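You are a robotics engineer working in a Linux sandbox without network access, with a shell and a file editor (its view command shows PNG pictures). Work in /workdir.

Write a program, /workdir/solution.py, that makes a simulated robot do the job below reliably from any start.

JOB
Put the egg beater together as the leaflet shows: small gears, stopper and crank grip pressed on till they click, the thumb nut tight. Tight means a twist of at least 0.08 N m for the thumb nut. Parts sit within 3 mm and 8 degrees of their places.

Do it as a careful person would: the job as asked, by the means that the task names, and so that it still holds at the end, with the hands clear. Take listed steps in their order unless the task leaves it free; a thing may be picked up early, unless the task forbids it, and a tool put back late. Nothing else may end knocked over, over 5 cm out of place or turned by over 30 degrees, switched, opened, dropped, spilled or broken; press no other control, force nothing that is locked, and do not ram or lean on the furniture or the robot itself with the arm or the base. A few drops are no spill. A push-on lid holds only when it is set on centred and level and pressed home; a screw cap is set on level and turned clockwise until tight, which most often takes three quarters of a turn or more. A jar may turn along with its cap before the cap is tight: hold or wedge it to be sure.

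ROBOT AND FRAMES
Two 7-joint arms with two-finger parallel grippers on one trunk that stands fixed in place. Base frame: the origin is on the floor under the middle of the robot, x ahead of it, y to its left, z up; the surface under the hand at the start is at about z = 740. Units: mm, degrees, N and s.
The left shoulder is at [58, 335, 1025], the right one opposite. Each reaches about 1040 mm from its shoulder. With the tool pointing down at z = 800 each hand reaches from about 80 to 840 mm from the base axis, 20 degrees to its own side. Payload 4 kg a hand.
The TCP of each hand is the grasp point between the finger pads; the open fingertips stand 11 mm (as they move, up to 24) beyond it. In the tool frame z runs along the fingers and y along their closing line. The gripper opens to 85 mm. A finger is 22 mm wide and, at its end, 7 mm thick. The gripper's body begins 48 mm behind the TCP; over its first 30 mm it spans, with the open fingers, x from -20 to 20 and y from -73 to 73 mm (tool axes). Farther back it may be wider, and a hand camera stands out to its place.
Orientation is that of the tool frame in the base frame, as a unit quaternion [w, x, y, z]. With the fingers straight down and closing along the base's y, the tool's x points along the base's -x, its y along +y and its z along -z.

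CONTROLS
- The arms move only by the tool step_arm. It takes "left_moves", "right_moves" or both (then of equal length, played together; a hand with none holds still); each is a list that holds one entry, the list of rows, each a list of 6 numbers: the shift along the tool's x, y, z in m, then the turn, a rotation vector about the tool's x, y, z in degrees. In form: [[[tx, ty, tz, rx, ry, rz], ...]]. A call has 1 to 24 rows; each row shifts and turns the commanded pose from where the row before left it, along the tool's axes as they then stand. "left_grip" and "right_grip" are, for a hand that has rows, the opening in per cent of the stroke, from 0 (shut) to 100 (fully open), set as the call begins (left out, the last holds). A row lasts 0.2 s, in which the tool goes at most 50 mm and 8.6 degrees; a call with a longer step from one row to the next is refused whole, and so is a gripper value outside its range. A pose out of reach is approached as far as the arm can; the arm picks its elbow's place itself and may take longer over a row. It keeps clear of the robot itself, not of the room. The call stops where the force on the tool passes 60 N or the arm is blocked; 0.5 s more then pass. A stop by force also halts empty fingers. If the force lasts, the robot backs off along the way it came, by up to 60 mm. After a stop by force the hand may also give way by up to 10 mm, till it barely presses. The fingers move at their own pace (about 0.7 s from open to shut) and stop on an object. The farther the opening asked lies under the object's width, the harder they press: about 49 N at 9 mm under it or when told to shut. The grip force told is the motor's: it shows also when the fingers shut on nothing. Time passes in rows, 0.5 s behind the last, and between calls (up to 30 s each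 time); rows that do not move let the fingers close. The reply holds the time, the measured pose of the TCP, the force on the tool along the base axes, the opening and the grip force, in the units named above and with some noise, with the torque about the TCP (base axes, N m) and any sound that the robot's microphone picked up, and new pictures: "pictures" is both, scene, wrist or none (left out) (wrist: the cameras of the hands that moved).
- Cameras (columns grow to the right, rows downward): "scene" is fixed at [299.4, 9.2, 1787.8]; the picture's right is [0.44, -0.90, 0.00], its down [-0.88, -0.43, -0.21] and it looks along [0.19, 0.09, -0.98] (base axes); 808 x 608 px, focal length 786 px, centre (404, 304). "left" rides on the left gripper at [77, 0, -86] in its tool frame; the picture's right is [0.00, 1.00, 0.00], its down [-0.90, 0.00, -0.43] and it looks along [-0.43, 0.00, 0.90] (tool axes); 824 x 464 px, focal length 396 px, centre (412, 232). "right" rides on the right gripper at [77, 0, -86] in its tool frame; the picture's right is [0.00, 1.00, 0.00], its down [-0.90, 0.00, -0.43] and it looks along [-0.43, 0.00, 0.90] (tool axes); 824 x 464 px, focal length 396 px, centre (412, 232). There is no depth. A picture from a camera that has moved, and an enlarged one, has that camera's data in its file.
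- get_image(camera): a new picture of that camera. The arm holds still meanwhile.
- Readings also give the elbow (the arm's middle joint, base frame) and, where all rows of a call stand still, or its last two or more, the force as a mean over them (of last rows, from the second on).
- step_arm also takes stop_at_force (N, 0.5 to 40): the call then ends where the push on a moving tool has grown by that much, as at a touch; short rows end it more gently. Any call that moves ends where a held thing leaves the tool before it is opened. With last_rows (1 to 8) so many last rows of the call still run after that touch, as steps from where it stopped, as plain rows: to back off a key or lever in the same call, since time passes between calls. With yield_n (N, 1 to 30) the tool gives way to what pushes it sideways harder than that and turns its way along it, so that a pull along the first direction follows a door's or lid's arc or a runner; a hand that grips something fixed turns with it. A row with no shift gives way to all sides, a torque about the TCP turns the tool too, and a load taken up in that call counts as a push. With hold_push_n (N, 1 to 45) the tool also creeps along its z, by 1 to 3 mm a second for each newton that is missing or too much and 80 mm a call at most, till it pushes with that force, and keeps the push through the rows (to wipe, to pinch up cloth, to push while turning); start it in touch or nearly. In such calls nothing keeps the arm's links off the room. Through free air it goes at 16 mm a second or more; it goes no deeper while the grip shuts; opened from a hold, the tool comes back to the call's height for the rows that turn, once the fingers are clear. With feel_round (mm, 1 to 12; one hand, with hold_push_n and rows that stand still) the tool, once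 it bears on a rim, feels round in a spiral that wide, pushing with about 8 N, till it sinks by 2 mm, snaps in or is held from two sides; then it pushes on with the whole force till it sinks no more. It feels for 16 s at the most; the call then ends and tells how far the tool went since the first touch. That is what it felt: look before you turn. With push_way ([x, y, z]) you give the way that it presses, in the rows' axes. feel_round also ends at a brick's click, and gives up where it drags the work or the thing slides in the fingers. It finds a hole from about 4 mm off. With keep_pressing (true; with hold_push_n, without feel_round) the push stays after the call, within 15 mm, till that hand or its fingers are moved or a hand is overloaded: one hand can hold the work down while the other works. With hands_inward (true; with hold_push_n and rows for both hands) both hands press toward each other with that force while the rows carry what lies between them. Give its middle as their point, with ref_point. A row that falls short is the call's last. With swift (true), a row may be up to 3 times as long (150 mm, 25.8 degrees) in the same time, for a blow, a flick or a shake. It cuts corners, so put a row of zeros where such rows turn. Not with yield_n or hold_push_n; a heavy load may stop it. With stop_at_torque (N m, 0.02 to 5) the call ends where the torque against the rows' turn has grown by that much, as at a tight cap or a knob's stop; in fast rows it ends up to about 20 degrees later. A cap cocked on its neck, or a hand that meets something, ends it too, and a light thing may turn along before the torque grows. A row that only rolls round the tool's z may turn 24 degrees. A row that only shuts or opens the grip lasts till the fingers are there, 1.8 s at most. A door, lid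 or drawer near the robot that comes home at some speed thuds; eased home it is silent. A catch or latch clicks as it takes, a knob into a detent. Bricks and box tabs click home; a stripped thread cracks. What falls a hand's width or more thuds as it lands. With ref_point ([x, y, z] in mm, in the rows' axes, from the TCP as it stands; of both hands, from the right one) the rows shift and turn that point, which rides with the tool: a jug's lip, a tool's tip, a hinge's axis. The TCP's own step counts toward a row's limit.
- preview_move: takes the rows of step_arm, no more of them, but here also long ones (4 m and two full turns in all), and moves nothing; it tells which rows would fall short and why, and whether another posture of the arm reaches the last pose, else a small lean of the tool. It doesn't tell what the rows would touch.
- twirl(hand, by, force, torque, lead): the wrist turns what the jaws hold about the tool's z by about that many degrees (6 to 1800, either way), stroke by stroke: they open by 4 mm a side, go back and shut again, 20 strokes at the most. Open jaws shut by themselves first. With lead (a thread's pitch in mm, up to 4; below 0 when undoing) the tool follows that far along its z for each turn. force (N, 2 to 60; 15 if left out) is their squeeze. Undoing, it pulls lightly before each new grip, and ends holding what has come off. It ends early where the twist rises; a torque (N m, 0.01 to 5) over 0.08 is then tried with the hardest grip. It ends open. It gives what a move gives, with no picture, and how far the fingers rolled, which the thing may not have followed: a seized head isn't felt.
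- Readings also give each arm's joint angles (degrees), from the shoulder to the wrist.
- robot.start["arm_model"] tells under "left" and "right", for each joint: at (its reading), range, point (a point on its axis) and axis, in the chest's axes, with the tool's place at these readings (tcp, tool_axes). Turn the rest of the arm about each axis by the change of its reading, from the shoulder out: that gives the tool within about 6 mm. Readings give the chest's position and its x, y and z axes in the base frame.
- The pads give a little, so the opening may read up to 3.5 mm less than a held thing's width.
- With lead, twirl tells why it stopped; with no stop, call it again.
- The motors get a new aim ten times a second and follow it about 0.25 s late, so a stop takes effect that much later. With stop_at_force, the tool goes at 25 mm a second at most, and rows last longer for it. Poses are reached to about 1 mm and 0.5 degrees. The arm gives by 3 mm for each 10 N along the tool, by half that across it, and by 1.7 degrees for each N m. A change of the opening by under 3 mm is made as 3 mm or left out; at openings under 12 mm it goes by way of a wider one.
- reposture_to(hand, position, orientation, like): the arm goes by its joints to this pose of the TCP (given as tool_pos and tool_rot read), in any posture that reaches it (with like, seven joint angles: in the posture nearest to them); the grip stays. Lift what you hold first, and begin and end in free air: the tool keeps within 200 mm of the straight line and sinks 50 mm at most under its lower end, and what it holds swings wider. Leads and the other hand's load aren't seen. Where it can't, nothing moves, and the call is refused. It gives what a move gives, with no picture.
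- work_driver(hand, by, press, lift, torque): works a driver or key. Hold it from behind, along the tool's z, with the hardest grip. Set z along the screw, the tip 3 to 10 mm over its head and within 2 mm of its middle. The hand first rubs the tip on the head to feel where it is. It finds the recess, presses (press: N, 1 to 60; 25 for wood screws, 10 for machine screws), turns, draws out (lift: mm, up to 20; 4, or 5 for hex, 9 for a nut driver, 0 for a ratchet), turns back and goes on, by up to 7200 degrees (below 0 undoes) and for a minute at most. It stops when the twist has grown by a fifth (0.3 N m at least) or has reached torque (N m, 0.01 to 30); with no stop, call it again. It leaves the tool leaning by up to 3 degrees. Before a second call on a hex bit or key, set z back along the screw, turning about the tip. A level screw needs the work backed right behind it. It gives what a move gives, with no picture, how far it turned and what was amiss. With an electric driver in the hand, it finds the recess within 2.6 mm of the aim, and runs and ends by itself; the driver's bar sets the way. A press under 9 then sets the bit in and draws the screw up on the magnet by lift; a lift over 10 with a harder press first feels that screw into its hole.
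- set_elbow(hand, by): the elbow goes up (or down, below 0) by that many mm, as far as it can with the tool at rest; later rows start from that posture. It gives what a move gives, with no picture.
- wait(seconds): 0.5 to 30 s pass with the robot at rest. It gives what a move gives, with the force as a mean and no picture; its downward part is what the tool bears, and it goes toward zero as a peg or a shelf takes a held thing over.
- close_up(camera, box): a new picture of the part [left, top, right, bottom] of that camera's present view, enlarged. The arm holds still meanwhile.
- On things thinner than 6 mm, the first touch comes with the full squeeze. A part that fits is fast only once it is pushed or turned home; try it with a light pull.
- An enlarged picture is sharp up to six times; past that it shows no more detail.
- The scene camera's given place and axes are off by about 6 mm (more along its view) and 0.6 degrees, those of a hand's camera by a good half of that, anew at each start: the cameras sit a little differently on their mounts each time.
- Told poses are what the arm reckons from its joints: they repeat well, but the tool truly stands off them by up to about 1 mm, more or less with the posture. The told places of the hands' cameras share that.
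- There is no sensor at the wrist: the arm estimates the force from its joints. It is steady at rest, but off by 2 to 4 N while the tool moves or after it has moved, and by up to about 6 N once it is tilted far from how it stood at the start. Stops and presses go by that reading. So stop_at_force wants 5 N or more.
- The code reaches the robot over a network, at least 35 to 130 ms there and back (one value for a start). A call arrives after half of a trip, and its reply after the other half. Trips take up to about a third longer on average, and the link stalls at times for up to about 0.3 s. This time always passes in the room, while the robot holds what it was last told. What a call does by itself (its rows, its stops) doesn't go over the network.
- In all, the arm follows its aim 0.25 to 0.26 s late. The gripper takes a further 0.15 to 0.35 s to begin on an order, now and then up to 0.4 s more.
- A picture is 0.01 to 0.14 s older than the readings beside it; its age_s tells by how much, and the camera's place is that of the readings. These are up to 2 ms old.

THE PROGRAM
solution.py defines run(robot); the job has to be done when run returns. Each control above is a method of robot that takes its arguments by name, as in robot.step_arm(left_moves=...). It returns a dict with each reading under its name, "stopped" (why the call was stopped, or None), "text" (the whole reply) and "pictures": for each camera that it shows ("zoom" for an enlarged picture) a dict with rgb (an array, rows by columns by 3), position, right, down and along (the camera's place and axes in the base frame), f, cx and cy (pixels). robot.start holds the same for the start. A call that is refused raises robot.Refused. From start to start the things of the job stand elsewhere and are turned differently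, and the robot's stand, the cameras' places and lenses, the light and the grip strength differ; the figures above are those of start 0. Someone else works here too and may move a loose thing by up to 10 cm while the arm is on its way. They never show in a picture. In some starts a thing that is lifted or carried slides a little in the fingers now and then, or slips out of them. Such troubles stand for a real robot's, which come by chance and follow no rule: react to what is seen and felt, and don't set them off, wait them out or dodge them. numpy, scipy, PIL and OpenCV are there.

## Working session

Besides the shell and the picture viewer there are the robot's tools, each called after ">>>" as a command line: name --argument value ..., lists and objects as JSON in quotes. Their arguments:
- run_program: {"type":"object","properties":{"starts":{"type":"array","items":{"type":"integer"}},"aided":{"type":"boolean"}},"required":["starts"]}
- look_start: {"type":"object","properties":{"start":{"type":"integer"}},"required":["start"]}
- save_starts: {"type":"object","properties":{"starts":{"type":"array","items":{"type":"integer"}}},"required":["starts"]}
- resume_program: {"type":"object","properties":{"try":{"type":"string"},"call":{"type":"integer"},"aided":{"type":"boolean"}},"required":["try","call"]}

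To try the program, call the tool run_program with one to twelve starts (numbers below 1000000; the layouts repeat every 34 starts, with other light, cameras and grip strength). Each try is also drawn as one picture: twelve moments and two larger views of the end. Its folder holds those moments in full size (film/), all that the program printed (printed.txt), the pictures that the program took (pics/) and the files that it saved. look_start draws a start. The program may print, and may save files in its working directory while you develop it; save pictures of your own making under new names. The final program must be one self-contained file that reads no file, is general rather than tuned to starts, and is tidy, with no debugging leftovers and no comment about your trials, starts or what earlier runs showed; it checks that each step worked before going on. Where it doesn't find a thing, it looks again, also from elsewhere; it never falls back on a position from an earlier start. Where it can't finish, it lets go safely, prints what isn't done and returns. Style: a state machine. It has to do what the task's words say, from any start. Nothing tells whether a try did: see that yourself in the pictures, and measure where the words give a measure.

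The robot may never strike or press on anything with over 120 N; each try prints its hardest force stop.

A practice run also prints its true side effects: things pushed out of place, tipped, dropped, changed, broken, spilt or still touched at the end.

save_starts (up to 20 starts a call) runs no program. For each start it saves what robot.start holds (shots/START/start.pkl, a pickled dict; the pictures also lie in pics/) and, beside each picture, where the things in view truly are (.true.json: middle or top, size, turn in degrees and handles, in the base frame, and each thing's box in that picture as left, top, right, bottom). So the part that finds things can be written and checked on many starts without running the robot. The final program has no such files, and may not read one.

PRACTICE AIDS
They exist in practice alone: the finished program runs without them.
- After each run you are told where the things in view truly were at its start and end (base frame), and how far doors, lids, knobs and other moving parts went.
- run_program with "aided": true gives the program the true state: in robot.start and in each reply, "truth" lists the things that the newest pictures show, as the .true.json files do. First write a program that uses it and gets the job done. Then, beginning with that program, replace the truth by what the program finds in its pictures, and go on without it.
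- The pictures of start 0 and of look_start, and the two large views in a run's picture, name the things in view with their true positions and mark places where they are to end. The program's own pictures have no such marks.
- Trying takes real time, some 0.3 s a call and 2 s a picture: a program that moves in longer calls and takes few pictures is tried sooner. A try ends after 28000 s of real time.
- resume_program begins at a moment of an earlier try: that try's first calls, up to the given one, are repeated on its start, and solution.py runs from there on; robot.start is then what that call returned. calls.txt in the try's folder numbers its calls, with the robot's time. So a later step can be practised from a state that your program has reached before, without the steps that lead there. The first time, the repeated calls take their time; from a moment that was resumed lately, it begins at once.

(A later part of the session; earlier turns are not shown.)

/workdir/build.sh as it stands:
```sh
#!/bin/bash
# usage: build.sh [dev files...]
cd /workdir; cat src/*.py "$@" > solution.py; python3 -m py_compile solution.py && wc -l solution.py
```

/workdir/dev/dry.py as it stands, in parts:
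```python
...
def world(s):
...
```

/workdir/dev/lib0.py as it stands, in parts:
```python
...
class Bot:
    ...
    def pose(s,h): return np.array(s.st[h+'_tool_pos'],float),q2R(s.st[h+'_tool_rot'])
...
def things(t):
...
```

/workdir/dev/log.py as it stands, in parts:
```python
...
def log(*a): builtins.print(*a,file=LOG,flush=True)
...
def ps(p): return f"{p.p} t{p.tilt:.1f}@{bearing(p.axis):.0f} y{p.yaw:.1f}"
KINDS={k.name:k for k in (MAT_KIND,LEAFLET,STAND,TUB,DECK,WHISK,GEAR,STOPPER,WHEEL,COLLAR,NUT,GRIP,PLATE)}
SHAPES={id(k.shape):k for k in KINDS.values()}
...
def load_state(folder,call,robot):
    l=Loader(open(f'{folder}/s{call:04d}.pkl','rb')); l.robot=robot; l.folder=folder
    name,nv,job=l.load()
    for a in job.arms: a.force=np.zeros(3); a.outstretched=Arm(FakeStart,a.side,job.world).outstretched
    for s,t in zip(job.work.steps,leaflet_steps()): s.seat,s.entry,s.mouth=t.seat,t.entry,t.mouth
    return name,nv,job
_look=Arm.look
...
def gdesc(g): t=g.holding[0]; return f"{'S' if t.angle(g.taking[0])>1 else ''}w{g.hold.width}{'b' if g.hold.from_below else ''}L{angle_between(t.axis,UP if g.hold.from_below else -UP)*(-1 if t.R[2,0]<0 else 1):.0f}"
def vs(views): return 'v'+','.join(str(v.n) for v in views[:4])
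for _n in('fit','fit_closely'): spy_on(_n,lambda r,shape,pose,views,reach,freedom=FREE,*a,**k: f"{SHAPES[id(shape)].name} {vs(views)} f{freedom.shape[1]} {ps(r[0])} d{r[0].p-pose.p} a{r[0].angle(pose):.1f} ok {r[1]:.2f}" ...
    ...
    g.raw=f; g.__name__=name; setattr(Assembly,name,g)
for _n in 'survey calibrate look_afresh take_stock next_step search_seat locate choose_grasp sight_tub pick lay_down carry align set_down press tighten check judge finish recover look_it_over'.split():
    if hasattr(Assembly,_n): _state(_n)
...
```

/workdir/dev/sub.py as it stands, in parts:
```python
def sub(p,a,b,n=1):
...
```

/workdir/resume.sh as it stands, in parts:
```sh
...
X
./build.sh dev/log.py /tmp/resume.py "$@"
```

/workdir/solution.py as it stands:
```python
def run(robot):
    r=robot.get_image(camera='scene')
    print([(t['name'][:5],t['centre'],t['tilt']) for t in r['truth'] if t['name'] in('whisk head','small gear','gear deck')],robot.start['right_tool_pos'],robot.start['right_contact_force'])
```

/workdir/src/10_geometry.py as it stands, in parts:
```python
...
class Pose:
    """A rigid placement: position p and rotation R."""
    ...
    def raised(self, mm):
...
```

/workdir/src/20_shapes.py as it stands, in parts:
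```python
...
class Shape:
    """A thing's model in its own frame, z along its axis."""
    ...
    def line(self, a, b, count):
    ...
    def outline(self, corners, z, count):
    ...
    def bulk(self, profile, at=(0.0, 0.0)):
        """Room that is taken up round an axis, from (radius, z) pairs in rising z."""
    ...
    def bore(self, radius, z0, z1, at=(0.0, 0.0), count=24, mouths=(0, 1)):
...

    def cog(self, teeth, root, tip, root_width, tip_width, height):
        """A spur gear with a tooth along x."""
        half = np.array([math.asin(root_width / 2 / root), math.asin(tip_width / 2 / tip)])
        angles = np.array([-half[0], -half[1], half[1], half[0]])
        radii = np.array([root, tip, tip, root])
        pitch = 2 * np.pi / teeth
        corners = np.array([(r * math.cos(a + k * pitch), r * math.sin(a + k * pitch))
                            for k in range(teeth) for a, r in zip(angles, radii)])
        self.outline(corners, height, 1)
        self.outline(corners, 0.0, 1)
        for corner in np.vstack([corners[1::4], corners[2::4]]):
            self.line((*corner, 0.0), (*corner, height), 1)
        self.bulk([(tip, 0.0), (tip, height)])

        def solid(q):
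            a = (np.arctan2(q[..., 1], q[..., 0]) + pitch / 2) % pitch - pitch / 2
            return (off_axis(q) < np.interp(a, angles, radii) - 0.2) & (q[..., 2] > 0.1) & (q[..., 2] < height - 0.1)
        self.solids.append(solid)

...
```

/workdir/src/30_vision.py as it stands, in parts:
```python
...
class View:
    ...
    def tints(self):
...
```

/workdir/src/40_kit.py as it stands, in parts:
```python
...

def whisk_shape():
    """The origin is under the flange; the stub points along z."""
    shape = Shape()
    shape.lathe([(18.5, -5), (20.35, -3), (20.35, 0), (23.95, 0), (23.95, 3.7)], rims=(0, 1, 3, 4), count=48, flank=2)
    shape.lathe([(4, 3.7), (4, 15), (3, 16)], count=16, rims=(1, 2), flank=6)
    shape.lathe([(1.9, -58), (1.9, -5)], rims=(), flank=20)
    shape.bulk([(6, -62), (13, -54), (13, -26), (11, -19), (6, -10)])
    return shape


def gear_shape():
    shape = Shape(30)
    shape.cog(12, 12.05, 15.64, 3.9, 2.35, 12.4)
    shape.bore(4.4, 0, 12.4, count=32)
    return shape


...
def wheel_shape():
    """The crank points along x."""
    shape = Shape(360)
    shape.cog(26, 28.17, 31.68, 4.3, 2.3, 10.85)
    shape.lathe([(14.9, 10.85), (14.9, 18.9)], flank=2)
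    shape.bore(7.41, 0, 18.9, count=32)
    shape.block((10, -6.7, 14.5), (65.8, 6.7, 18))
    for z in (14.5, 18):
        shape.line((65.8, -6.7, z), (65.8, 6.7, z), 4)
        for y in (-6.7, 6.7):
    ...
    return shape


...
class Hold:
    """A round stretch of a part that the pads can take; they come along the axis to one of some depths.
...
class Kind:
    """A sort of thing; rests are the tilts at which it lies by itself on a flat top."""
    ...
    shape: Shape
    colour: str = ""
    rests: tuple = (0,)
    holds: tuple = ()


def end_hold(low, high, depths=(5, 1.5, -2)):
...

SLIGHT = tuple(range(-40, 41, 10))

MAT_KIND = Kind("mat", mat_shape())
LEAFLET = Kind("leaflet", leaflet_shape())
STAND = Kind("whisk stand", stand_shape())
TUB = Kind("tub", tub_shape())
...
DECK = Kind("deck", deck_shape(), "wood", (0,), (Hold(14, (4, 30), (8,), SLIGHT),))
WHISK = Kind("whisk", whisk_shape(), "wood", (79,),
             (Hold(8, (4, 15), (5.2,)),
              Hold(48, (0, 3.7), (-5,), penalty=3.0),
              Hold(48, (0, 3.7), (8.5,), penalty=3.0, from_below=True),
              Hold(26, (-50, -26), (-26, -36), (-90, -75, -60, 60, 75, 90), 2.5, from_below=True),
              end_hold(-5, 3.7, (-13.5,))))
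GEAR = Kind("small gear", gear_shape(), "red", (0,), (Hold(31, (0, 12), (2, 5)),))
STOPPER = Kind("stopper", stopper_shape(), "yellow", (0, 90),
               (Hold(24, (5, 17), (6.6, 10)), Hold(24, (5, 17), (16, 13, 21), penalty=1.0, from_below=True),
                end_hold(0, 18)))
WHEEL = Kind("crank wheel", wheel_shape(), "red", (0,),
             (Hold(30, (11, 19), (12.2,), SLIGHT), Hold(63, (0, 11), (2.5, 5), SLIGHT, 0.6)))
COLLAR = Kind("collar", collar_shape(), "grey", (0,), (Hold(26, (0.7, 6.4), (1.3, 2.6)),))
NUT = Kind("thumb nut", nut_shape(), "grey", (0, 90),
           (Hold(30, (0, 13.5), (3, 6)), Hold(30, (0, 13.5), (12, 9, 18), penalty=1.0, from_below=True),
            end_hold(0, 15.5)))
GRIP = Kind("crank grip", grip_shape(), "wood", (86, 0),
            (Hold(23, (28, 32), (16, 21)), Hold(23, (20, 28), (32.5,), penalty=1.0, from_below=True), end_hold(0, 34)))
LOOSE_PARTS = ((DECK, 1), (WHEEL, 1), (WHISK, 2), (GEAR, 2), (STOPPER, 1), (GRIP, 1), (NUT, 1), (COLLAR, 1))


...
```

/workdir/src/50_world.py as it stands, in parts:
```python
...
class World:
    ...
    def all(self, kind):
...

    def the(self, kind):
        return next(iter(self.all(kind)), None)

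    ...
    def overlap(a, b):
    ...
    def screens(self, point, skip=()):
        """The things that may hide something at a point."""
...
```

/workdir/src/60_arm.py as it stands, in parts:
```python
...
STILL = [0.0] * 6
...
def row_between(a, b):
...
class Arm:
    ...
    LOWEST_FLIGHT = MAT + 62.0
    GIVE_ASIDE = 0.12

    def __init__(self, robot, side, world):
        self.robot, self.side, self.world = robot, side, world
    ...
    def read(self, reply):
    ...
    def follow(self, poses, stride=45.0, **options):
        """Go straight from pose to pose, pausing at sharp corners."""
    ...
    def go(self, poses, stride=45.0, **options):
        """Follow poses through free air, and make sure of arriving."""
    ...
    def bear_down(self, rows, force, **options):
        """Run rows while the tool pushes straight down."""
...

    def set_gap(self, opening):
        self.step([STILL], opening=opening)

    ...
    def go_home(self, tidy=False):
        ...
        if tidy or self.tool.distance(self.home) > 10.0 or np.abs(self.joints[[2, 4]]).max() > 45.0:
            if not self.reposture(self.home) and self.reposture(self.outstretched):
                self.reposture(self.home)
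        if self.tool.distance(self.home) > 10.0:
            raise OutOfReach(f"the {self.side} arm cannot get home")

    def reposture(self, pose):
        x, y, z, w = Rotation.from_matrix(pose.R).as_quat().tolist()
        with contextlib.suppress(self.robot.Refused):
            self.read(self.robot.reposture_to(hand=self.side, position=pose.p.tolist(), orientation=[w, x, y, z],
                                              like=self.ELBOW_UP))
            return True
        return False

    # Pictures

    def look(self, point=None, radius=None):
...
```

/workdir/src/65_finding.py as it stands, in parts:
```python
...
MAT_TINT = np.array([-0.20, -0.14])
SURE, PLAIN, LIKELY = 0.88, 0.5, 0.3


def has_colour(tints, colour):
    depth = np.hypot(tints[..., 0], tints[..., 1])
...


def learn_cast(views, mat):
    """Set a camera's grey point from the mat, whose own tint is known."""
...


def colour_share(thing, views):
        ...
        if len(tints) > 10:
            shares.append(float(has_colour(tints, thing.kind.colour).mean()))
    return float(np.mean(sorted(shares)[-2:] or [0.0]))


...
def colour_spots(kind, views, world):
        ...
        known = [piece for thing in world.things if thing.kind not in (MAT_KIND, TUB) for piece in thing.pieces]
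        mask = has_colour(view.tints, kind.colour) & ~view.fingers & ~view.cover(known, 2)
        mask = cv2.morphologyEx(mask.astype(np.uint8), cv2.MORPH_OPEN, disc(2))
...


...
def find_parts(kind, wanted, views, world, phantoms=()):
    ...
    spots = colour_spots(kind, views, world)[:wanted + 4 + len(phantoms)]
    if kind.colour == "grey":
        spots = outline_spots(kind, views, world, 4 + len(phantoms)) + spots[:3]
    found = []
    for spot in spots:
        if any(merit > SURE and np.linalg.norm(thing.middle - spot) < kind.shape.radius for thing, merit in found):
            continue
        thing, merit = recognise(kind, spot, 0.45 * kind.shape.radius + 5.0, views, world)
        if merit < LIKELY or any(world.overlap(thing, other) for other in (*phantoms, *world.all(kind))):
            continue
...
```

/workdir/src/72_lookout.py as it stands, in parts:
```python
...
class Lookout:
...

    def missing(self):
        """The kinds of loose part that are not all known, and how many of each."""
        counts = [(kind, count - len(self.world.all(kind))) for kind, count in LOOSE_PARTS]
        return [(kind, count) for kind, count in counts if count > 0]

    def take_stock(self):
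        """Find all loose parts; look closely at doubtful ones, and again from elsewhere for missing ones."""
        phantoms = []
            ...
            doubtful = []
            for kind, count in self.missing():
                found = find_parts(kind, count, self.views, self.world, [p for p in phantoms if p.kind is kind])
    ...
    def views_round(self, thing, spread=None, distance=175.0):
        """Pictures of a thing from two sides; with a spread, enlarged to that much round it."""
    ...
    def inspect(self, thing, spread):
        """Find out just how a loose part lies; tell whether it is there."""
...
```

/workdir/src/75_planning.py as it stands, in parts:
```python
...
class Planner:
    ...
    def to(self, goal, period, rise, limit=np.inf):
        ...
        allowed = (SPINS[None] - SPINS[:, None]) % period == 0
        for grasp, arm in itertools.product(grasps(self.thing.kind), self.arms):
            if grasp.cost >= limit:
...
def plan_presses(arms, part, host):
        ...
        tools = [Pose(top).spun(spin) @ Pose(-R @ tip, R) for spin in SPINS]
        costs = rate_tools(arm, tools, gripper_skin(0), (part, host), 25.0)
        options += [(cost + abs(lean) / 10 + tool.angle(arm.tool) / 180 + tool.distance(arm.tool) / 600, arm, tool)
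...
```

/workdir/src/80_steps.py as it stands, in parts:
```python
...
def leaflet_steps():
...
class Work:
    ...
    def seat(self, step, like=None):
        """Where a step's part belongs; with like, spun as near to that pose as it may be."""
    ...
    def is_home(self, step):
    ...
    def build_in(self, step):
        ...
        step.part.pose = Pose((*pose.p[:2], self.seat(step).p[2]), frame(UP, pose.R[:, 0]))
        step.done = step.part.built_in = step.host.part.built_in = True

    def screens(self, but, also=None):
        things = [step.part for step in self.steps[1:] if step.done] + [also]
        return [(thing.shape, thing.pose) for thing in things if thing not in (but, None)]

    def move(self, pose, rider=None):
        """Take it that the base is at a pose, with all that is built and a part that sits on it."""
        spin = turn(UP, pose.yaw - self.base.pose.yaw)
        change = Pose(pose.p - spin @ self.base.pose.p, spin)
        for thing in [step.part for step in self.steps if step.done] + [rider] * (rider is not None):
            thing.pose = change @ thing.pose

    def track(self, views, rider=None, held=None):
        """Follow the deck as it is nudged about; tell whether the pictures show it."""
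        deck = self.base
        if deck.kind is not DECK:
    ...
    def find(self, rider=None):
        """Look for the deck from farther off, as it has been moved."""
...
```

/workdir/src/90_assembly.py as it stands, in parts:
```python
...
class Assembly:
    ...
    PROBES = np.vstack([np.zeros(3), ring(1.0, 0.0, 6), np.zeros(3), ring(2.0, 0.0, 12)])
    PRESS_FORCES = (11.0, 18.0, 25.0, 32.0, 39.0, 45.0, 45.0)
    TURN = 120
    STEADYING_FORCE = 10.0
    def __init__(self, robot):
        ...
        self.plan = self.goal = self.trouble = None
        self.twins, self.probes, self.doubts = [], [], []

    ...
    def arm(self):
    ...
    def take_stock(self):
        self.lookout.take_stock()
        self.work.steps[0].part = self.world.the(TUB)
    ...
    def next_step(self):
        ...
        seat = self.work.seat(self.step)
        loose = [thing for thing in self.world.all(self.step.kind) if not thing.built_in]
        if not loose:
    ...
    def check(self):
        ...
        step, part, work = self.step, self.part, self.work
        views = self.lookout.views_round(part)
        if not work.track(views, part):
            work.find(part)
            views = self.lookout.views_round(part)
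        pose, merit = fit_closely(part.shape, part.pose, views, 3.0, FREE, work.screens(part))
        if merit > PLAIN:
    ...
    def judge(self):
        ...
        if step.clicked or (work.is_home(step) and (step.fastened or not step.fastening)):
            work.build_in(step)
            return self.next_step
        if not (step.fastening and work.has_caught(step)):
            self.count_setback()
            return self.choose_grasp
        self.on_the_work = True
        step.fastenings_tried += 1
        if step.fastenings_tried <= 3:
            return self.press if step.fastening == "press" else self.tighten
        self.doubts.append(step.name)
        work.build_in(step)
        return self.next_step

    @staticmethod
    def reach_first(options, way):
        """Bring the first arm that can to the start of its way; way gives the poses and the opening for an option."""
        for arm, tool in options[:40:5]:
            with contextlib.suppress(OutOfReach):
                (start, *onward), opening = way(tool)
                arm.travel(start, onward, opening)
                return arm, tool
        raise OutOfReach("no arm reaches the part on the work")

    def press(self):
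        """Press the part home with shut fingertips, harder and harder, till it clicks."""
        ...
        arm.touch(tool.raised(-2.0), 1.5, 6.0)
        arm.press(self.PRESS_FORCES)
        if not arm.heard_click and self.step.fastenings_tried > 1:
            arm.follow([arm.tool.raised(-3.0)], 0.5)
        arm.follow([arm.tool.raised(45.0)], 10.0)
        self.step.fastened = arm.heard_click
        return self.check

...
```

```bash
cd /workdir; cat > dev/x1.py <<'E'
import sys; sys.path.insert(0,'dev')
from sub import sub
S='src/20_shapes.py'
sub(S,'tip_width, height):','tip_width, z0, z1):')
sub(S,'''        self.outline(corners, height, 1)
        self.outline(corners, 0.0, 1)''','''        self.outline(corners, z1, 1)
        self.outline(corners, z0, 1)''')
sub(S,'self.line((*corner, 0.0), (*corner, height), 1)','self.line((*corner, z0), (*corner, z1), 1)')
sub(S,'self.bulk([(tip, 0.0), (tip, height)])','self.bulk([(tip, z0), (tip, z1)])')
sub(S,'(q[..., 2] > 0.1) & (q[..., 2] < height - 0.1)','(q[..., 2] > z0 + 0.1) & (q[..., 2] < z1 - 0.1)')
K='src/40_kit.py'
sub(K,'''def whisk_shape():
    """The origin is under the flange; the stub points along z."""
    shape = Shape()
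''','''def whisk_shape(spin_period=0):
    """The origin is under the flange; the stub points along z."""
    shape = Shape(spin_period)
''')
sub(K,'''def gear_shape():
    shape = Shape(30)
    shape.cog(12, 12.05, 15.64, 3.9, 2.35, 12.4)
    shape.bore(4.4, 0, 12.4, count=32)
    return shape''','''def with_gear(shape, z):
    shape.cog(12, 12.05, 15.64, 3.9, 2.35, z, z + 12.4)
    shape.bore(4.4, z, z + 12.4, count=32)
    return shape''')
sub(K,'4.3, 2.3, 10.85)','4.3, 2.3, 0, 10.85)')
sub(K,'''WHISK = Kind("whisk", whisk_shape(), "wood", (79,),
             (Hold(8, (4, 15), (5.2,)),
              Hold(48, (0, 3.7), (-5,), penalty=3.0),
              Hold(48, (0, 3.7), (8.5,), penalty=3.0, from_below=True),
              Hold(26, (-50, -26), (-26, -36), (-90, -75, -60, 60, 75, 90), 2.5, from_below=True),
              end_hold(-5, 3.7, (-13.5,))))
GEAR = Kind("small gear", gear_shape(), "red", (0,), (Hold(31, (0, 12), (2, 5)),))
''','''WHISK = Kind("whisk", whisk_shape(), "wood", (79,),
             (Hold(8, (4, 15), (5.2,)), *LOW_WHISK_HOLDS, end_hold(-5, 3.7, (-13.5,))))
GEAR = Kind("small gear", with_gear(Shape(30), 0), "red", (0,), (Hold(31, (0, 12), (2, 5)),))
GEARED_WHISK = Kind("whisk with its gear", with_gear(whisk_shape(30), 4), "wood red", (79, 130),
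                    (Hold(31, (4, 16), (6, 9)), *LOW_WHISK_HOLDS))
''')
sub(K,'''SLIGHT = tuple(range(-40, 41, 10))
''','''SLIGHT = tuple(range(-40, 41, 10))
LOW_WHISK_HOLDS = (Hold(48, (0, 3.7), (-5,), penalty=3.0),
                   Hold(48, (0, 3.7), (8.5,), penalty=3.0, from_below=True),
                   Hold(26, (-50, -26), (-26, -36), (-90, -75, -60, 60, 75, 90), 2.5, from_below=True))
''')
sub(K,'LOOSE_PARTS = ((DECK, 1), (WHEEL, 1), (WHISK, 2), (GEAR, 2), (STOPPER, 1), (GRIP, 1), (NUT, 1), (COLLAR, 1))\n','')
sub(K,'    colour: str = ""\n','    colours: str = ""\n')
F='src/65_finding.py'
s=open(F).read(); a=s.index('def has_colour'); b=s.index('def learn_cast')
s=s[:a]+'''def has_colour(tints, kind):
    depth = np.hypot(tints[..., 0], tints[..., 1])
    hue = np.degrees(np.arctan2(tints[..., 1], tints[..., 0]))
    ranges = (COLOURS[name] for name in kind.colours.split())
    return np.any([(depth >= pale) & (depth < deep) & (hue >= first) & (hue < last)
                   for pale, deep, first, last in ranges], axis=0)


'''+s[b:]
s=s.replace('SURE, PLAIN, LIKELY','''# The range of each colour's depth, and of its hue.
COLOURS = {"red": (0.2, 9, -30, 33), "yellow": (0.6, 9, 66, 110), "wood": (0.15, 0.85, 33, 105),
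           "grey": (0, 0.17, -180, 181)}
SURE, PLAIN, LIKELY''',1).replace('thing.kind.colour)','thing.kind)').replace('view.tints, kind.colour)','view.tints, kind)').replace('kind.colour ==','kind.colours ==')
s=s.replace('''        if merit < LIKELY or any(world.overlap(thing, other) for other in (*phantoms, *world.all(kind))):''','''        if merit < LIKELY or any(world.overlap(thing, other) for other in known):''')
s=s.replace('''    found = []
    for spot in spots:
        if any(merit > SURE''','''    found, known = [], (*phantoms, *world.all(kind), *world.all(GEARED_WHISK))
    for spot in spots:
        if any(merit > SURE''')
open(F,'w').write(s)
L='src/72_lookout.py'
sub(L,'''    def missing(self):
        """The kinds of loose part that are not all known, and how many of each."""
        counts = [(kind, count - len(self.world.all(kind))) for kind, count in LOOSE_PARTS]
        return [(kind, count) for kind, count in counts if count > 0]

    def take_stock(self):
        """Find all loose parts;''','''    def missing(self, wanted):
        """The kinds of wanted part that are not all known, the plainest first, and how many of each."""
        kinds = sorted(dict.fromkeys(wanted), key=lambda kind: (kind.colours == "grey", -kind.shape.radius))
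        counts = [(kind, wanted.count(kind) - len(self.world.loose(kind))) for kind in kinds]
        return [(kind, count) for kind, count in counts if count > 0]

    def take_stock(self, wanted):
        """Find the wanted parts;''')
sub(L,'self.missing()','self.missing(wanted)',5)
sub('src/50_world.py','''    def the(self''','''    def loose(self, kind):
        return [thing for thing in self.all(kind) if not thing.built_in]

    def the(self''')
W='src/80_steps.py'
sub(W,'''        step.done = step.part.built_in = step.host.part.built_in = True
''','''        step.done = step.part.built_in = step.host.part.built_in = True
        if step.kind is GEAR:
            self.join(step.host, step)

    def join(self, whisk, gear):
        """From now on a whisk and the gear that is pressed on it are one part."""
        whisk.kind, whisk.spin, whisk.period = GEARED_WHISK, gear.spin, gear.period
        whisk.part.kind, whisk.part.pose = GEARED_WHISK, gear.part.pose.raised(-gear.seat[2])
        self.world.things.remove(gear.part)
        self.steps.remove(gear)

    def free_whisks(self):
        """The steps of the whisks that only lie in their holes, as the crank wheel is not yet over them."""
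        covered = any(step.done for step in self.steps if step.kind is WHEEL)
        return [step for step in self.steps if step.done and step.kind in (WHISK, GEARED_WHISK) and not covered]
''')
A='src/90_assembly.py'
sub(A,'self.lookout.take_stock()','self.lookout.take_stock([step.kind for step in self.work.steps if not step.done])')
sub(A,'loose = [thing for thing in self.world.all(self.step.kind) if not thing.built_in]','loose = self.world.loose(self.step.kind)')
sub(A,'''        views = self.lookout.views_round(part)
        if not work.track(views, part):
            work.find(part)
            views = self.lookout.views_round(part)
''','''        self.views = views = self.lookout.views_round(part)
        if not work.track(views, part):
            work.find(part)
            self.views = views = self.lookout.views_round(part)
''')
sub(A,'self.twins, self.probes, self.doubts = [], [], []','self.twins, self.probes, self.views, self.doubts = [], [], [], []')
sub(A,'''            work.build_in(step)
            return self.next_step
        if not (step.fastening''','''            work.build_in(step)
            return self.review
        if not (step.fastening''')
sub(A,'''        work.build_in(step)
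        return self.next_step

    @staticmethod''','''        work.build_in(step)
        return self.review

    def review(self):
        """A whisk that has been knocked out of its hole has to be put in again."""
        work, self.on_the_work = self.work, False
        for step in work.free_whisks():
            part = step.part
            if fit(part.shape, part.pose, self.views, 2.0, LEVEL, work.screens(part))[1] > PLAIN:
                continue
            found = self.lookout.inspect(part, 25.0)
            if found and work.is_home(step):
                work.build_in(step)
                continue
            step.done = part.built_in = False
            step.setbacks += 1
            if not found:
                self.world.things.remove(part)
        return self.next_step

    @staticmethod''')
sub(A,'''        arm.press(self.PRESS_FORCES)
        if not arm.heard_click and self.step.fastenings_tried > 1:
            arm.follow([arm.tool.raised(-3.0)], 0.5)
        arm.follow([arm.tool.raised(45.0)], 10.0)
        self.step.fastened = arm.heard_click
''','''        arm.press(further=3.0 * (self.step.fastenings_tried > 1))
        self.step.fastened = arm.heard_click
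        arm.set_gap(2 * PLAY)
        arm.go([arm.tool.raised(35.0)], 7.0)
''')
sub(A,'    PRESS_FORCES = (11.0, 18.0, 25.0, 32.0, 39.0, 45.0, 45.0)\n','')
R='src/60_arm.py'
s=open(R).read(); a=s.index('    def press('); b=s.index('    def set_gap')
s=s[:a]+'''    def press(self, further=0.0):
        """Push down harder and harder till something clicks, if need be some mm further still, and ease off.

        The arm bends aside under the load, and is steered against that, so as not to tip the work.
        """
        touch, calm = self.tool, self.force

        def push(force):
            aim = touch.p + self.GIVE_ASIDE * (self.force - calm)
            self.bear_down([row_between(self.tool, Pose((*aim[:2], self.tool.p[2]), touch.R))] + [STILL] * 4, force)

        for most in self.PRESS_FORCES:
            push(most)
            if self.heard_click:
                break
        if further and not self.heard_click:
            self.follow([self.tool.raised(-further)], 0.5)
        for force in (*np.arange(most - 9.0, 5.0, -9.0), 2.0, 2.0):
            push(float(force))

'''+s[b:]
s=s.replace("    GIVE_ASIDE = 0.12\n","    GIVE_ASIDE = 0.12\n    PRESS_FORCES = (11.0, 18.0, 25.0, 32.0, 39.0, 45.0, 45.0)\n")
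s=s.replace('''            if not self.reposture(self.home) and self.reposture(self.outstretched):
                self.reposture(self.home)
''','''            if not self.reposture(self.home):
                self.reposture(self.outstretched)
                self.reposture(self.home)
''')
s=s.replace('''    def reposture(self, pose):
        x, y, z, w = Rotation.from_matrix(pose.R).as_quat().tolist()
        with contextlib.suppress(self.robot.Refused):
            self.read(self.robot.reposture_to(hand=self.side, position=pose.p.tolist(), orientation=[w, x, y, z],
                                              like=self.ELBOW_UP))
            return True
        return False
''','''    def reposture(self, pose):
        """Go to a pose by the joints, ending with the elbow up; tell whether a way was found."""
        x, y, z, w = Rotation.from_matrix(pose.R).as_quat().tolist()
        for _ in range(3):
            with contextlib.suppress(self.robot.Refused):
                self.read(self.robot.reposture_to(hand=self.side, position=pose.p.tolist(),
                                                  orientation=[w, x, y, z], like=self.ELBOW_UP))
                return True
        return False
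''')
open(R,'w').write(s)
D='dev/log.py'
sub(D,"WHISK,GEAR,","WHISK,GEAR,GEARED_WHISK,")
sub(D,"\n    for s,t in zip(job.work.steps,leaflet_steps()): s.seat,s.entry,s.mouth=t.seat,t.entry,t.mouth","")
sub(D,"check judge","check judge review")
sub(D,"def vs(views)","def vs(views)")
E
python3 dev/x1.py && python3 dev/names.py; grep -n "colour\b" src/*.py | cut -c1-140 | grep -v '"""'; sed -n '/def press(self):/,/return self.check/p' src/90_assembly.py; python3 dev/dry.py 5 2>&1 | tail -3
```

```text
unused ['__matmul__']
long []
src/65_finding.py:8:# The range of each colour's depth, and of its hue.
src/65_finding.py:14:def has_colour(tints, kind):
src/65_finding.py:34:            shares.append(float(has_colour(tints, thing.kind).mean()))
src/65_finding.py:126:        mask = has_colour(view.tints, kind) & ~view.fingers & ~view.cover(known, 2)
    def press(self):
        """Press the part home with shut fingertips, harder and harder, till it clicks."""
        arm, tool = self.reach_first(plan_presses(self.arms, self.part, self.step.host.part),
                                     lambda pose: ([pose.raised(25.0), pose], 0.0))
        arm.heard_click = False
        arm.go([tool.raised(6.0)], 6.0)
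        arm.touch(tool.raised(-2.0), 1.5, 6.0)
        arm.press(further=3.0 * (self.step.fastenings_tried > 1))
        self.step.fastened = arm.heard_click
        arm.set_gap(2 * PLAY)
        arm.go([arm.tool.raised(35.0)], 7.0)
        return self.check
5 |de |wh |wh |ge |ge |st Rrw24L90:3.7 |wh |co |nu |gr Rlw34L90:2.2 t16
```

```bash
cd /workdir; sed -i 's/costs = rate_tools(arm, tools, gripper_skin(0), (part, host), 25.0)/costs = rate_tools(arm, tools, gripper_skin(0, 2 * PLAY), (part, host), 35.0)/' src/75_planning.py; ./build.sh dev/log.py
```

```text
2597 solution.py
```

>>> run_program --starts '[28,30,15,18,25,1,2,6,7,45]' --aided true

```text
start 28: the program ran to its end; ended at 1226 s after 774 calls; force stops 0; side effects: none; picture: runs/029_start28/film.png
truly, at the start (base frame, mm): beater tub middle [692.0, -30.0, 788.0], turned -87.0 degrees; gear deck middle [658.0, 153.0, 774.0], turned -6.0 degrees; whisk head middle [554.0, -244.0, 767.0], turned 148.0 degrees; whisk head middle [496.0, -376.0, 767.0], turned 117.0 degrees; crank wheel middle [417.0, 134.0, 764.0], turned -92.0 degrees; steel collar middle [484.0, -232.0, 751.0], turned -119.0 degrees; small gear middle [404.0, -185.0, 754.0], turned 164.0 degrees; small gear middle [690.0, -479.0, 752.0], turned -123.0 degrees; thumb nut middle [562.0, -64.0, 756.0], turned 120.0 degrees; crank grip middle [609.0, -234.0, 758.0], turned -11.0 degrees; filler stopper middle [744.0, -200.0, 750.0], turned -85.0 degrees; whisk stand middle [666.0, -342.0, 782.0], turned -89.0 degrees; red napkin middle [606.0, -622.0, 756.0], its own corners [[567.0, -650.0, 741.0], [511.0, -584.0, 741.0], [587.0, -526.0, 750.0], [716.0, -712.0, 741.0]], 27% lying open; egg beater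 board middle [560.0, -110.0, 744.0], turned -89.0 degrees
truly, at the end (base frame, mm): beater tub middle [693.0, -28.0, 788.0], turned -88.0 degrees; gear deck middle [693.0, -28.0, 848.0], turned -89.0 degrees; whisk head middle [694.0, -72.0, 810.0], turned 136.0 degrees; whisk head middle [692.0, 17.0, 810.0], turned 126.0 degrees; crank wheel middle [693.0, -45.0, 854.0], turned -90.0 degrees; steel collar middle [693.0, -27.0, 860.0], turned 90.0 degrees; small gear middle [694.0, -72.0, 843.0], turned 13.0 degrees; small gear middle [692.0, 17.0, 843.0], turned 48.0 degrees; thumb nut middle [693.0, -28.0, 873.0], turned 101.0 degrees; crank grip middle [693.0, -85.0, 874.0], turned 132.0 degrees; filler stopper middle [654.0, -97.0, 837.0], turned -92.0 degrees; red napkin middle [606.0, -622.0, 756.0], its own corners [[567.0, -650.0, 741.0], [511.0, -584.0, 741.0], [587.0, -526.0, 750.0], [716.0, -712.0, 741.0]], 27% lying open; egg carrier middle [625.0, 525.0, 770.0], turned -90.0 degrees; egg bread half middle [430.0, -815.0, 748.0], turned -86.0 degrees; whisk stand middle [666.0, -342.0, 782.0], turned -89.0 degrees
The egg beater is put together.

start 30: the program ran to its end; ended at 1260 s after 779 calls; force stops 0; side effects: none; picture: runs/029_start30/film.png
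truly, at the start (base frame, mm): beater tub middle [478.0, 22.0, 788.0], turned 65.0 degrees; gear deck middle [666.0, 252.0, 774.0], turned 96.0 degrees; whisk head middle [412.0, -240.0, 767.0], turned -109.0 degrees; whisk head middle [616.0, -373.0, 786.0], turned -126.0 degrees; crank wheel middle [505.0, 286.0, 764.0], turned -30.0 degrees; steel collar middle [729.0, 97.0, 751.0], turned -61.0 degrees; small gear middle [695.0, -99.0, 754.0], turned 37.0 degrees; small gear middle [518.0, -298.0, 754.0], turned 24.0 degrees; thumb nut middle [449.0, -322.0, 756.0], turned -6.0 degrees; crank grip middle [702.0, 33.0, 758.0], turned 11.0 degrees; filler stopper middle [429.0, -162.0, 757.0], turned -122.0 degrees; egg beater board middle [557.0, -29.0, 744.0], turned -93.0 degrees; whisk stand middle [645.0, -269.0, 782.0], turned -93.0 degrees
truly, at the end (base frame, mm): beater tub middle [481.0, 27.0, 788.0], turned 64.0 degrees; gear deck middle [481.0, 27.0, 848.0], turned 63.0 degrees; whisk head middle [501.0, 66.0, 810.0], turned 75.0 degrees; whisk head middle [461.0, -12.0, 810.0], turned -61.0 degrees; crank wheel middle [489.0, 43.0, 854.0], turned 63.0 degrees; steel collar middle [480.0, 26.0, 860.0], turned -31.0 degrees; small gear middle [501.0, 66.0, 843.0], turned 50.0 degrees; small gear middle [461.0, -12.0, 843.0], turned 111.0 degrees; thumb nut middle [481.0, 27.0, 873.0], turned 53.0 degrees; crank grip middle [506.0, 78.0, 874.0], turned 67.0 degrees; filler stopper middle [548.0, 70.0, 837.0], turned 31.0 degrees; red napkin middle [606.0, -572.0, 756.0], its own corners [[567.0, -600.0, 741.0], [511.0, -534.0, 741.0], [587.0, -476.0, 750.0], [716.0, -662.0, 741.0]], 27% lying open; egg carrier middle [625.0, 575.0, 770.0], turned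 -90.0 degrees; egg bread half middle [430.0, -765.0, 748.0], turned -86.0 degrees; egg bread half middle [518.0, -765.0, 748.0], turned -93.0 degrees
The egg beater is put together.

start 15: the program ran to its end; ended at 1451 s after 962 calls; force stops 0; side effects: none; picture: runs/029_start15/film.png
truly, at the start (base frame, mm): beater tub middle [584.0, 109.0, 788.0], turned -84.0 degrees; gear deck middle [631.0, 346.0, 774.0], turned -78.0 degrees; whisk head middle [517.0, -109.0, 767.0], turned -86.0 degrees; whisk head middle [520.0, -19.0, 767.0], turned 5.0 degrees; crank wheel middle [487.0, 408.0, 764.0], turned -5.0 degrees; steel collar middle [692.0, 82.0, 751.0], turned 128.0 degrees; small gear middle [730.0, -156.0, 754.0], turned -127.0 degrees; small gear middle [479.0, -209.0, 754.0], turned -154.0 degrees; thumb nut middle [714.0, 174.0, 756.0], turned 163.0 degrees; crank grip middle [364.0, 178.0, 750.0], turned 103.0 degrees; filler stopper middle [437.0, 35.0, 760.0], turned -65.0 degrees; whisk stand middle [663.0, -186.0, 782.0], turned -91.0 degrees; egg beater board middle [565.0, 50.0, 744.0], turned -91.0 degrees
truly, at the end (base frame, mm): beater tub middle [589.0, 110.0, 788.0], turned -86.0 degrees; gear deck middle [589.0, 110.0, 848.0], turned 93.0 degrees; whisk head middle [591.0, 67.0, 810.0], turned 138.0 degrees; whisk head middle [586.0, 154.0, 810.0], turned -136.0 degrees; crank wheel middle [588.0, 128.0, 854.0], turned 93.0 degrees; small gear middle [586.0, 154.0, 843.0], turned -71.0 degrees; small gear middle [591.0, 67.0, 843.0], turned 79.0 degrees; thumb nut middle [589.0, 110.0, 873.0], turned 88.0 degrees; crank grip middle [586.0, 167.0, 874.0], turned 71.0 degrees; filler stopper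 middle [625.0, 181.0, 837.0], turned -135.0 degrees; egg bread half middle [430.0, -665.0, 748.0], turned -86.0 degrees; red napkin middle [606.0, -472.0, 756.0], its own corners [[567.0, -500.0, 741.0], [511.0, -435.0, 741.0], [587.0, -376.0, 750.0], [716.0, -562.0, 741.0]], 27% lying open; egg bread half middle [606.0, -665.0, 748.0], turned -88.0 degrees; egg carrier middle [625.0, 675.0, 770.0], turned -90.0 degrees
The egg beater is put together.

start 18: the program ran to its end; ended at 1503 s after 951 calls; force stops 1, the hardest at 60 N; side effects: none; picture: runs/029_start18/film.png
truly, at the start (base frame, mm): beater tub middle [500.0, 43.0, 788.0], turned -19.0 degrees; gear deck middle [704.0, 156.0, 774.0], turned 72.0 degrees; whisk head middle [482.0, -294.0, 767.0], turned 65.0 degrees; whisk head middle [790.0, -468.0, 759.0], turned -32.0 degrees; crank wheel middle [466.0, 228.0, 764.0], turned 151.0 degrees; steel collar middle [740.0, -51.0, 751.0], turned -84.0 degrees; small gear middle [518.0, -201.0, 754.0], turned 59.0 degrees; small gear middle [493.0, -141.0, 754.0], turned -70.0 degrees; thumb nut middle [613.0, -322.0, 756.0], turned 161.0 degrees; crank grip middle [728.0, -91.0, 758.0], turned 54.0 degrees; filler stopper middle [417.0, -324.0, 752.0], turned -88.0 degrees; egg beater board middle [602.0, -62.0, 744.0], turned -88.0 degrees; whisk stand middle [709.0, -294.0, 782.0], turned -88.0 degrees; red napkin middle [656.0, -622.0, 756.0], its own corners [[617.0, -650.0, 741.0], [561.0, -585.0, 741.0], [637.0, -526.0, 750.0], [766.0, -712.0, 741.0]], 27% lying open
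truly, at the end (base frame, mm): beater tub middle [503.0, 36.0, 788.0], turned -26.0 degrees; gear deck middle [504.0, 35.0, 848.0], turned 154.0 degrees; whisk head middle [464.0, 53.0, 810.0], turned 79.0 degrees; whisk head middle [543.0, 15.0, 810.0], turned -162.0 degrees; crank wheel middle [487.0, 41.0, 854.0], turned 159.0 degrees; small gear middle [543.0, 15.0, 843.0], turned -137.0 degrees; small gear middle [464.0, 53.0, 843.0], turned 80.0 degrees; thumb nut middle [504.0, 35.0, 873.0], turned -46.0 degrees; crank grip middle [450.0, 55.0, 874.0], turned 21.0 degrees; filler stopper middle [459.0, 101.0, 837.0], turned 95.0 degrees; red napkin middle [656.0, -622.0, 756.0], its own corners [[617.0, -650.0, 741.0], [561.0, -585.0, 741.0], [637.0, -526.0, 750.0], [766.0, -712.0, 741.0]], 27% lying open; egg carrier middle [675.0, 525.0, 770.0], turned -90.0 degrees; egg bread half middle [480.0, -815.0, 748.0], turned -86.0 degrees
The egg beater is put together.

start 25: the program ran to its end; ended at 2284 s after 1423 calls; force stops 0; side effects: none; picture: runs/029_start25/film.png
truly, at the start (base frame, mm): beater tub middle [544.0, -89.0, 788.0], turned -91.0 degrees; gear deck middle [605.0, 145.0, 774.0], turned -91.0 degrees; whisk head middle [527.0, -460.0, 763.0], turned -41.0 degrees; whisk head middle [524.0, -261.0, 767.0], turned 115.0 degrees; crank wheel middle [479.0, 171.0, 764.0], turned -47.0 degrees; steel collar middle [347.0, -245.0, 751.0], turned 112.0 degrees; small gear middle [600.0, -207.0, 754.0], turned 153.0 degrees; small gear middle [691.0, -88.0, 752.0], turned 37.0 degrees; thumb nut middle [340.0, -7.0, 754.0], turned 121.0 degrees; crank grip middle [472.0, 80.0, 758.0], turned -160.0 degrees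; filler stopper middle [694.0, -302.0, 751.0], turned -30.0 degrees; egg beater board middle [514.0, -88.0, 744.0], turned -91.0 degrees; whisk stand middle [609.0, -325.0, 782.0], turned -91.0 degrees; egg beater leaflet middle [851.0, 17.0, 873.0], turned -95.0 degrees; red napkin middle [556.0, -571.0, 756.0], its own corners [[517.0, -600.0, 741.0], [461.0, -534.0, 741.0], [538.0, -474.0, 741.0], [666.0, -662.0, 741.0]], 27% lying open
truly, at the end (base frame, mm): beater tub middle [545.0, -85.0, 788.0], turned -93.0 degrees; gear deck middle [545.0, -85.0, 848.0], turned 87.0 degrees; whisk head middle [542.0, -129.0, 810.0], turned 116.0 degrees; whisk head middle [547.0, -41.0, 810.0], turned 7.0 degrees; crank wheel middle [544.0, -67.0, 854.0], turned 93.0 degrees; steel collar middle [545.0, -85.0, 860.0], turned 21.0 degrees; small gear middle [542.0, -129.0, 843.0], turned 164.0 degrees; small gear middle [547.0, -41.0, 843.0], turned 94.0 degrees; thumb nut middle [545.0, -85.0, 873.0], turned -146.0 degrees; crank grip middle [587.0, -62.0, 843.0], turned -102.0 degrees; filler stopper middle [589.0, -18.0, 837.0], turned -28.0 degrees; red napkin middle [556.0, -571.0, 756.0], its own corners [[517.0, -600.0, 741.0], [461.0, -534.0, 741.0], [538.0, -474.0, 741.0], [666.0, -662.0, 741.0]], 27% lying open; egg carrier middle [575.0, 575.0, 770.0], turned -90.0 degrees; egg bread half middle [380.0, -765.0, 748.0], turned -86.0 degrees; egg bread half middle [468.0, -765.0, 748.0], turned -93.0 degrees; whisk stand middle [609.0, -325.0, 782.0], turned -91.0 degrees
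Not done: crank grip pressed on. The last trouble: the crank grip is not where it was.

start 1: the program ran to its end; ended at 1641 s after 1021 calls; force stops 1, the hardest at 75 N; side effects: none; picture: runs/029_start1/film.png
truly, at the start (base frame, mm): beater tub middle [503.0, -15.0, 788.0], turned -85.0 degrees; gear deck middle [547.0, 215.0, 774.0], turned -83.0 degrees; whisk head middle [486.0, -212.0, 767.0], turned 56.0 degrees; whisk head middle [519.0, -351.0, 767.0], turned -58.0 degrees; crank wheel middle [406.0, 201.0, 764.0], turned 110.0 degrees; steel collar middle [359.0, -267.0, 751.0], turned 176.0 degrees; small gear middle [693.0, -269.0, 754.0], turned 152.0 degrees; small gear middle [652.0, -95.0, 754.0], turned 171.0 degrees; thumb nut middle [659.0, -170.0, 756.0], turned 82.0 degrees; crank grip middle [599.0, -241.0, 758.0], turned -94.0 degrees; filler stopper middle [367.0, -127.0, 757.0], turned 160.0 degrees; whisk stand middle [624.0, -345.0, 782.0], turned -91.0 degrees; egg beater board middle [526.0, -109.0, 744.0], turned -91.0 degrees; egg beater leaflet middle [854.0, -83.0, 873.0], turned -97.0 degrees; egg carrier middle [575.0, 475.0, 770.0], turned -90.0 degrees
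truly, at the end (base frame, mm): beater tub middle [509.0, -20.0, 788.0], turned -87.0 degrees; gear deck middle [509.0, -20.0, 848.0], turned 93.0 degrees; whisk head middle [506.0, 24.0, 810.0], turned -21.0 degrees; whisk head middle [512.0, -64.0, 810.0], turned 105.0 degrees; crank wheel middle [508.0, -2.0, 854.0], turned 95.0 degrees; steel collar middle [509.0, -20.0, 860.0], turned 158.0 degrees; small gear middle [512.0, -64.0, 843.0], turned -94.0 degrees; small gear middle [506.0, 24.0, 843.0], turned -118.0 degrees; thumb nut middle [509.0, -20.0, 873.0], turned 170.0 degrees; crank grip middle [504.0, 38.0, 874.0], turned -144.0 degrees; filler stopper middle [545.0, 51.0, 837.0], turned -11.0 degrees; egg carrier middle [575.0, 475.0, 770.0], turned -90.0 degrees; red napkin middle [556.0, -672.0, 756.0], its own corners [[517.0, -700.0, 741.0], [461.0, -635.0, 741.0], [537.0, -576.0, 750.0], [666.0, -762.0, 741.0]], 27% lying open; egg carrier middle [575.0, 665.0, 770.0], turned -90.0 degrees; whisk stand middle [624.0, -345.0, 782.0], turned -91.0 degrees
The egg beater is put together.

start 2: the program ran to its end; ended at 1517 s after 902 calls; force stops 0; side effects: none; picture: runs/029_start2/film.png
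truly, at the start (base frame, mm): beater tub middle [656.0, 30.0, 788.0], turned 174.0 degrees; gear deck middle [636.0, 276.0, 774.0], turned 33.0 degrees; whisk head middle [594.0, -60.0, 767.0], turned -151.0 degrees; whisk head middle [472.0, -251.0, 767.0], turned -179.0 degrees; crank wheel middle [402.0, 353.0, 764.0], turned -48.0 degrees; steel collar middle [598.0, 414.0, 751.0], turned 67.0 degrees; small gear middle [401.0, -42.0, 754.0], turned -139.0 degrees; small gear middle [696.0, -275.0, 754.0], turned 86.0 degrees; thumb nut middle [500.0, -79.0, 756.0], turned -106.0 degrees; crank grip middle [570.0, -280.0, 758.0], turned -129.0 degrees; filler stopper middle [532.0, 60.0, 757.0], turned -130.0 degrees; whisk stand middle [670.0, -154.0, 782.0], turned -87.0 degrees; egg beater board middle [558.0, 76.0, 744.0], turned -87.0 degrees; red napkin middle [606.0, -472.0, 756.0], its own corners [[567.0, -500.0, 741.0], [511.0, -435.0, 741.0], [587.0, -376.0, 750.0], [716.0, -562.0, 741.0]], 27% lying open
truly, at the end (base frame, mm): beater tub middle [658.0, 30.0, 788.0], turned 172.0 degrees; gear deck middle [658.0, 30.0, 848.0], turned -9.0 degrees; whisk head middle [702.0, 24.0, 810.0], turned -136.0 degrees; whisk head middle [615.0, 37.0, 810.0], turned -63.0 degrees; crank wheel middle [675.0, 27.0, 854.0], turned -10.0 degrees; steel collar middle [658.0, 30.0, 860.0], turned 129.0 degrees; small gear middle [615.0, 37.0, 843.0], turned -143.0 degrees; small gear middle [702.0, 24.0, 843.0], turned -173.0 degrees; thumb nut middle [658.0, 30.0, 873.0], turned -57.0 degrees; crank grip middle [715.0, 20.0, 874.0], turned -135.0 degrees; filler stopper middle [720.0, -20.0, 837.0], turned -169.0 degrees; egg bread half middle [430.0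, -665.0, 748.0], turned -86.0 degrees; egg bread half middle [518.0, -665.0, 748.0], turned -93.0 degrees; red napkin middle [606.0, -472.0, 756.0], its own corners [[567.0, -500.0, 741.0], [511.0, -435.0, 741.0], [587.0, -376.0, 750.0], [716.0, -562.0, 741.0]], 27% lying open; egg bread half middle [606.0, -665.0, 748.0], turned -88.0 degrees; egg carrier middle [625.0, 675.0, 770.0], turned -90.0 degrees
The egg beater is put together.

start 6: the program ran to its end; ended at 1382 s after 861 calls; force stops 0; side effects: none; picture: runs/029_start6/film.png
truly, at the start (base frame, mm): beater tub middle [526.0, -33.0, 788.0], turned 87.0 degrees; gear deck middle [580.0, 271.0, 774.0], turned -94.0 degrees; whisk head middle [637.0, -91.0, 767.0], turned -35.0 degrees; whisk head middle [723.0, -300.0, 759.0], turned 61.0 degrees; crank wheel middle [564.0, 116.0, 764.0], turned -160.0 degrees; steel collar middle [658.0, 35.0, 751.0], turned 33.0 degrees; small gear middle [353.0, -47.0, 754.0], turned -72.0 degrees; small gear middle [656.0, -123.0, 754.0], turned 99.0 degrees; thumb nut middle [341.0, 21.0, 754.0], turned 11.0 degrees; crank grip middle [450.0, 155.0, 758.0], turned 89.0 degrees; filler stopper middle [452.0, -173.0, 757.0], turned 60.0 degrees; whisk stand middle [609.0, -287.0, 782.0], turned -92.0 degrees; egg beater board middle [516.0, -50.0, 744.0], turned -92.0 degrees; egg beater leaflet middle [850.0, -84.0, 873.0], turned -88.0 degrees
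truly, at the end (base frame, mm): beater tub middle [529.0, -32.0, 788.0], turned 86.0 degrees; gear deck middle [529.0, -32.0, 848.0], turned -94.0 degrees; whisk head middle [527.0, -75.0, 810.0], turned 22.0 degrees; whisk head middle [532.0, 13.0, 810.0], turned -97.0 degrees; crank wheel middle [529.0, -49.0, 854.0], turned -90.0 degrees; small gear middle [532.0, 13.0, 843.0], turned -168.0 degrees; small gear middle [527.0, -75.0, 843.0], turned 11.0 degrees; thumb nut middle [529.0, -32.0, 873.0], turned -90.0 degrees; crank grip middle [529.0, -89.0, 874.0], turned 79.0 degrees; filler stopper middle [484.0, -97.0, 837.0], turned 25.0 degrees; red napkin middle [556.0, -572.0, 756.0], its own corners [[517.0, -600.0, 741.0], [461.0, -535.0, 741.0], [537.0, -476.0, 750.0], [666.0, -662.0, 741.0]], 27% lying open; egg carrier middle [575.0, 575.0, 770.0], turned -90.0 degrees; egg bread half middle [380.0, -765.0, 748.0], turned -86.0 degrees; egg bread half middle [468.0, -765.0, 748.0], turned -93.0 degrees; whisk stand middle [610.0, -287.0, 782.0], turned -92.0 degrees; egg bread half middle [556.0, -765.0, 748.0], turned -88.0 degrees
The egg beater is put together.

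start 7: the program ran to its end; ended at 1409 s after 882 calls; force stops 0; side effects: none; picture: runs/029_start7/film.png
truly, at the start (base frame, mm): beater tub middle [580.0, -1.0, 788.0], turned -92.0 degrees; gear deck middle [673.0, 294.0, 774.0], turned -108.0 degrees; whisk head middle [791.0, 88.0, 759.0], turned -148.0 degrees; whisk head middle [749.0, -130.0, 763.0], turned 76.0 degrees; crank wheel middle [510.0, 307.0, 764.0], turned -157.0 degrees; steel collar middle [388.0, 146.0, 751.0], turned -159.0 degrees; small gear middle [499.0, 67.0, 754.0], turned -89.0 degrees; small gear middle [596.0, -352.0, 754.0], turned -117.0 degrees; thumb nut middle [399.0, -165.0, 756.0], turned -71.0 degrees; crank grip middle [490.0, -128.0, 758.0], turned 158.0 degrees; filler stopper middle [454.0, -305.0, 757.0], turned -2.0 degrees; whisk stand middle [641.0, -239.0, 782.0], turned -92.0 degrees; egg beater board middle [550.0, 0.0, 744.0], turned -92.0 degrees
truly, at the end (base frame, mm): beater tub middle [586.0, 3.0, 788.0], turned -94.0 degrees; gear deck middle [586.0, 3.0, 848.0], turned 85.0 degrees; whisk head middle [589.0, 47.0, 810.0], turned -128.0 degrees; whisk head middle [582.0, -41.0, 810.0], turned -61.0 degrees; crank wheel middle [587.0, 22.0, 854.0], turned 85.0 degrees; steel collar middle [585.0, 3.0, 860.0], turned -119.0 degrees; small gear middle [589.0, 47.0, 843.0], turned 163.0 degrees; small gear middle [582.0, -41.0, 843.0], turned -107.0 degrees; thumb nut middle [586.0, 3.0, 873.0], turned 12.0 degrees; crank grip middle [591.0, 61.0, 874.0], turned -153.0 degrees; filler stopper middle [631.0, 69.0, 837.0], turned 2.0 degrees; red napkin middle [606.0, -572.0, 756.0], its own corners [[567.0, -600.0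, 741.0], [511.0, -535.0, 741.0], [587.0, -476.0, 750.0], [716.0, -662.0, 741.0]], 27% lying open; egg bread half middle [430.0, -765.0, 748.0], turned -86.0 degrees; egg carrier middle [625.0, 575.0, 770.0], turned -90.0 degrees; egg bread half middle [518.0, -765.0, 748.0], turned -93.0 degrees
The egg beater is put together.

start 45: the program ran to its end; ended at 943 s after 641 calls; force stops 1, the hardest at 83 N; side effects: none; picture: runs/029_start45/film.png
truly, at the start (base frame, mm): beater tub middle [746.0, -99.0, 788.0], turned -89.0 degrees; gear deck middle [699.0, 89.0, 774.0], turned 94.0 degrees; whisk head middle [505.0, -246.0, 767.0], turned 114.0 degrees; whisk head middle [578.0, -88.0, 767.0], turned -122.0 degrees; crank wheel middle [527.0, 204.0, 764.0], turned -31.0 degrees; steel collar middle [641.0, -145.0, 751.0], turned 79.0 degrees; small gear middle [744.0, -454.0, 754.0], turned -25.0 degrees; small gear middle [785.0, -339.0, 752.0], turned -169.0 degrees; thumb nut middle [564.0, -345.0, 756.0], turned 21.0 degrees; crank grip middle [551.0, -288.0, 758.0], turned -81.0 degrees; filler stopper middle [416.0, 34.0, 749.0], turned -21.0 degrees; egg beater board middle [605.0, -91.0, 744.0], turned -89.0 degrees
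truly, at the end (base frame, mm): beater tub middle [746.0, -99.0, 788.0], turned -89.0 degrees; gear deck middle [458.0, -97.0, 794.0], turned -44.0 degrees; whisk head middle [446.0, -43.0, 776.0], turned -13.0 degrees; whisk head middle [518.0, -116.0, 772.0], turned -50.0 degrees; crank wheel middle [463.0, -117.0, 802.0], turned -62.0 degrees; steel collar middle [451.0, -106.0, 810.0], turned -45.0 degrees; small gear middle [427.0, -65.0, 794.0], turned -38.0 degrees; small gear middle [487.0, -125.0, 781.0], turned -14.0 degrees; thumb nut middle [448.0, -107.0, 822.0], turned 14.0 degrees; crank grip middle [552.0, -288.0, 758.0], turned -81.0 degrees; filler stopper middle [487.0, -167.0, 766.0], turned 36.0 degrees; red napkin middle [656.0, -622.0, 756.0], its own corners [[617.0, -650.0, 741.0], [561.0, -585.0, 741.0], [637.0, -526.0, 750.0], [766.0, -712.0, 741.0]], 27% lying open; egg carrier middle [675.0, 525.0, 770.0], turned -90.0 degrees; egg bread half middle [480.0, -815.0, 748.0], turned -86.0 degrees
Not done: thumb nut tight; crank grip pressed on. The last trouble: the deck is not to be seen level on the tub.
```

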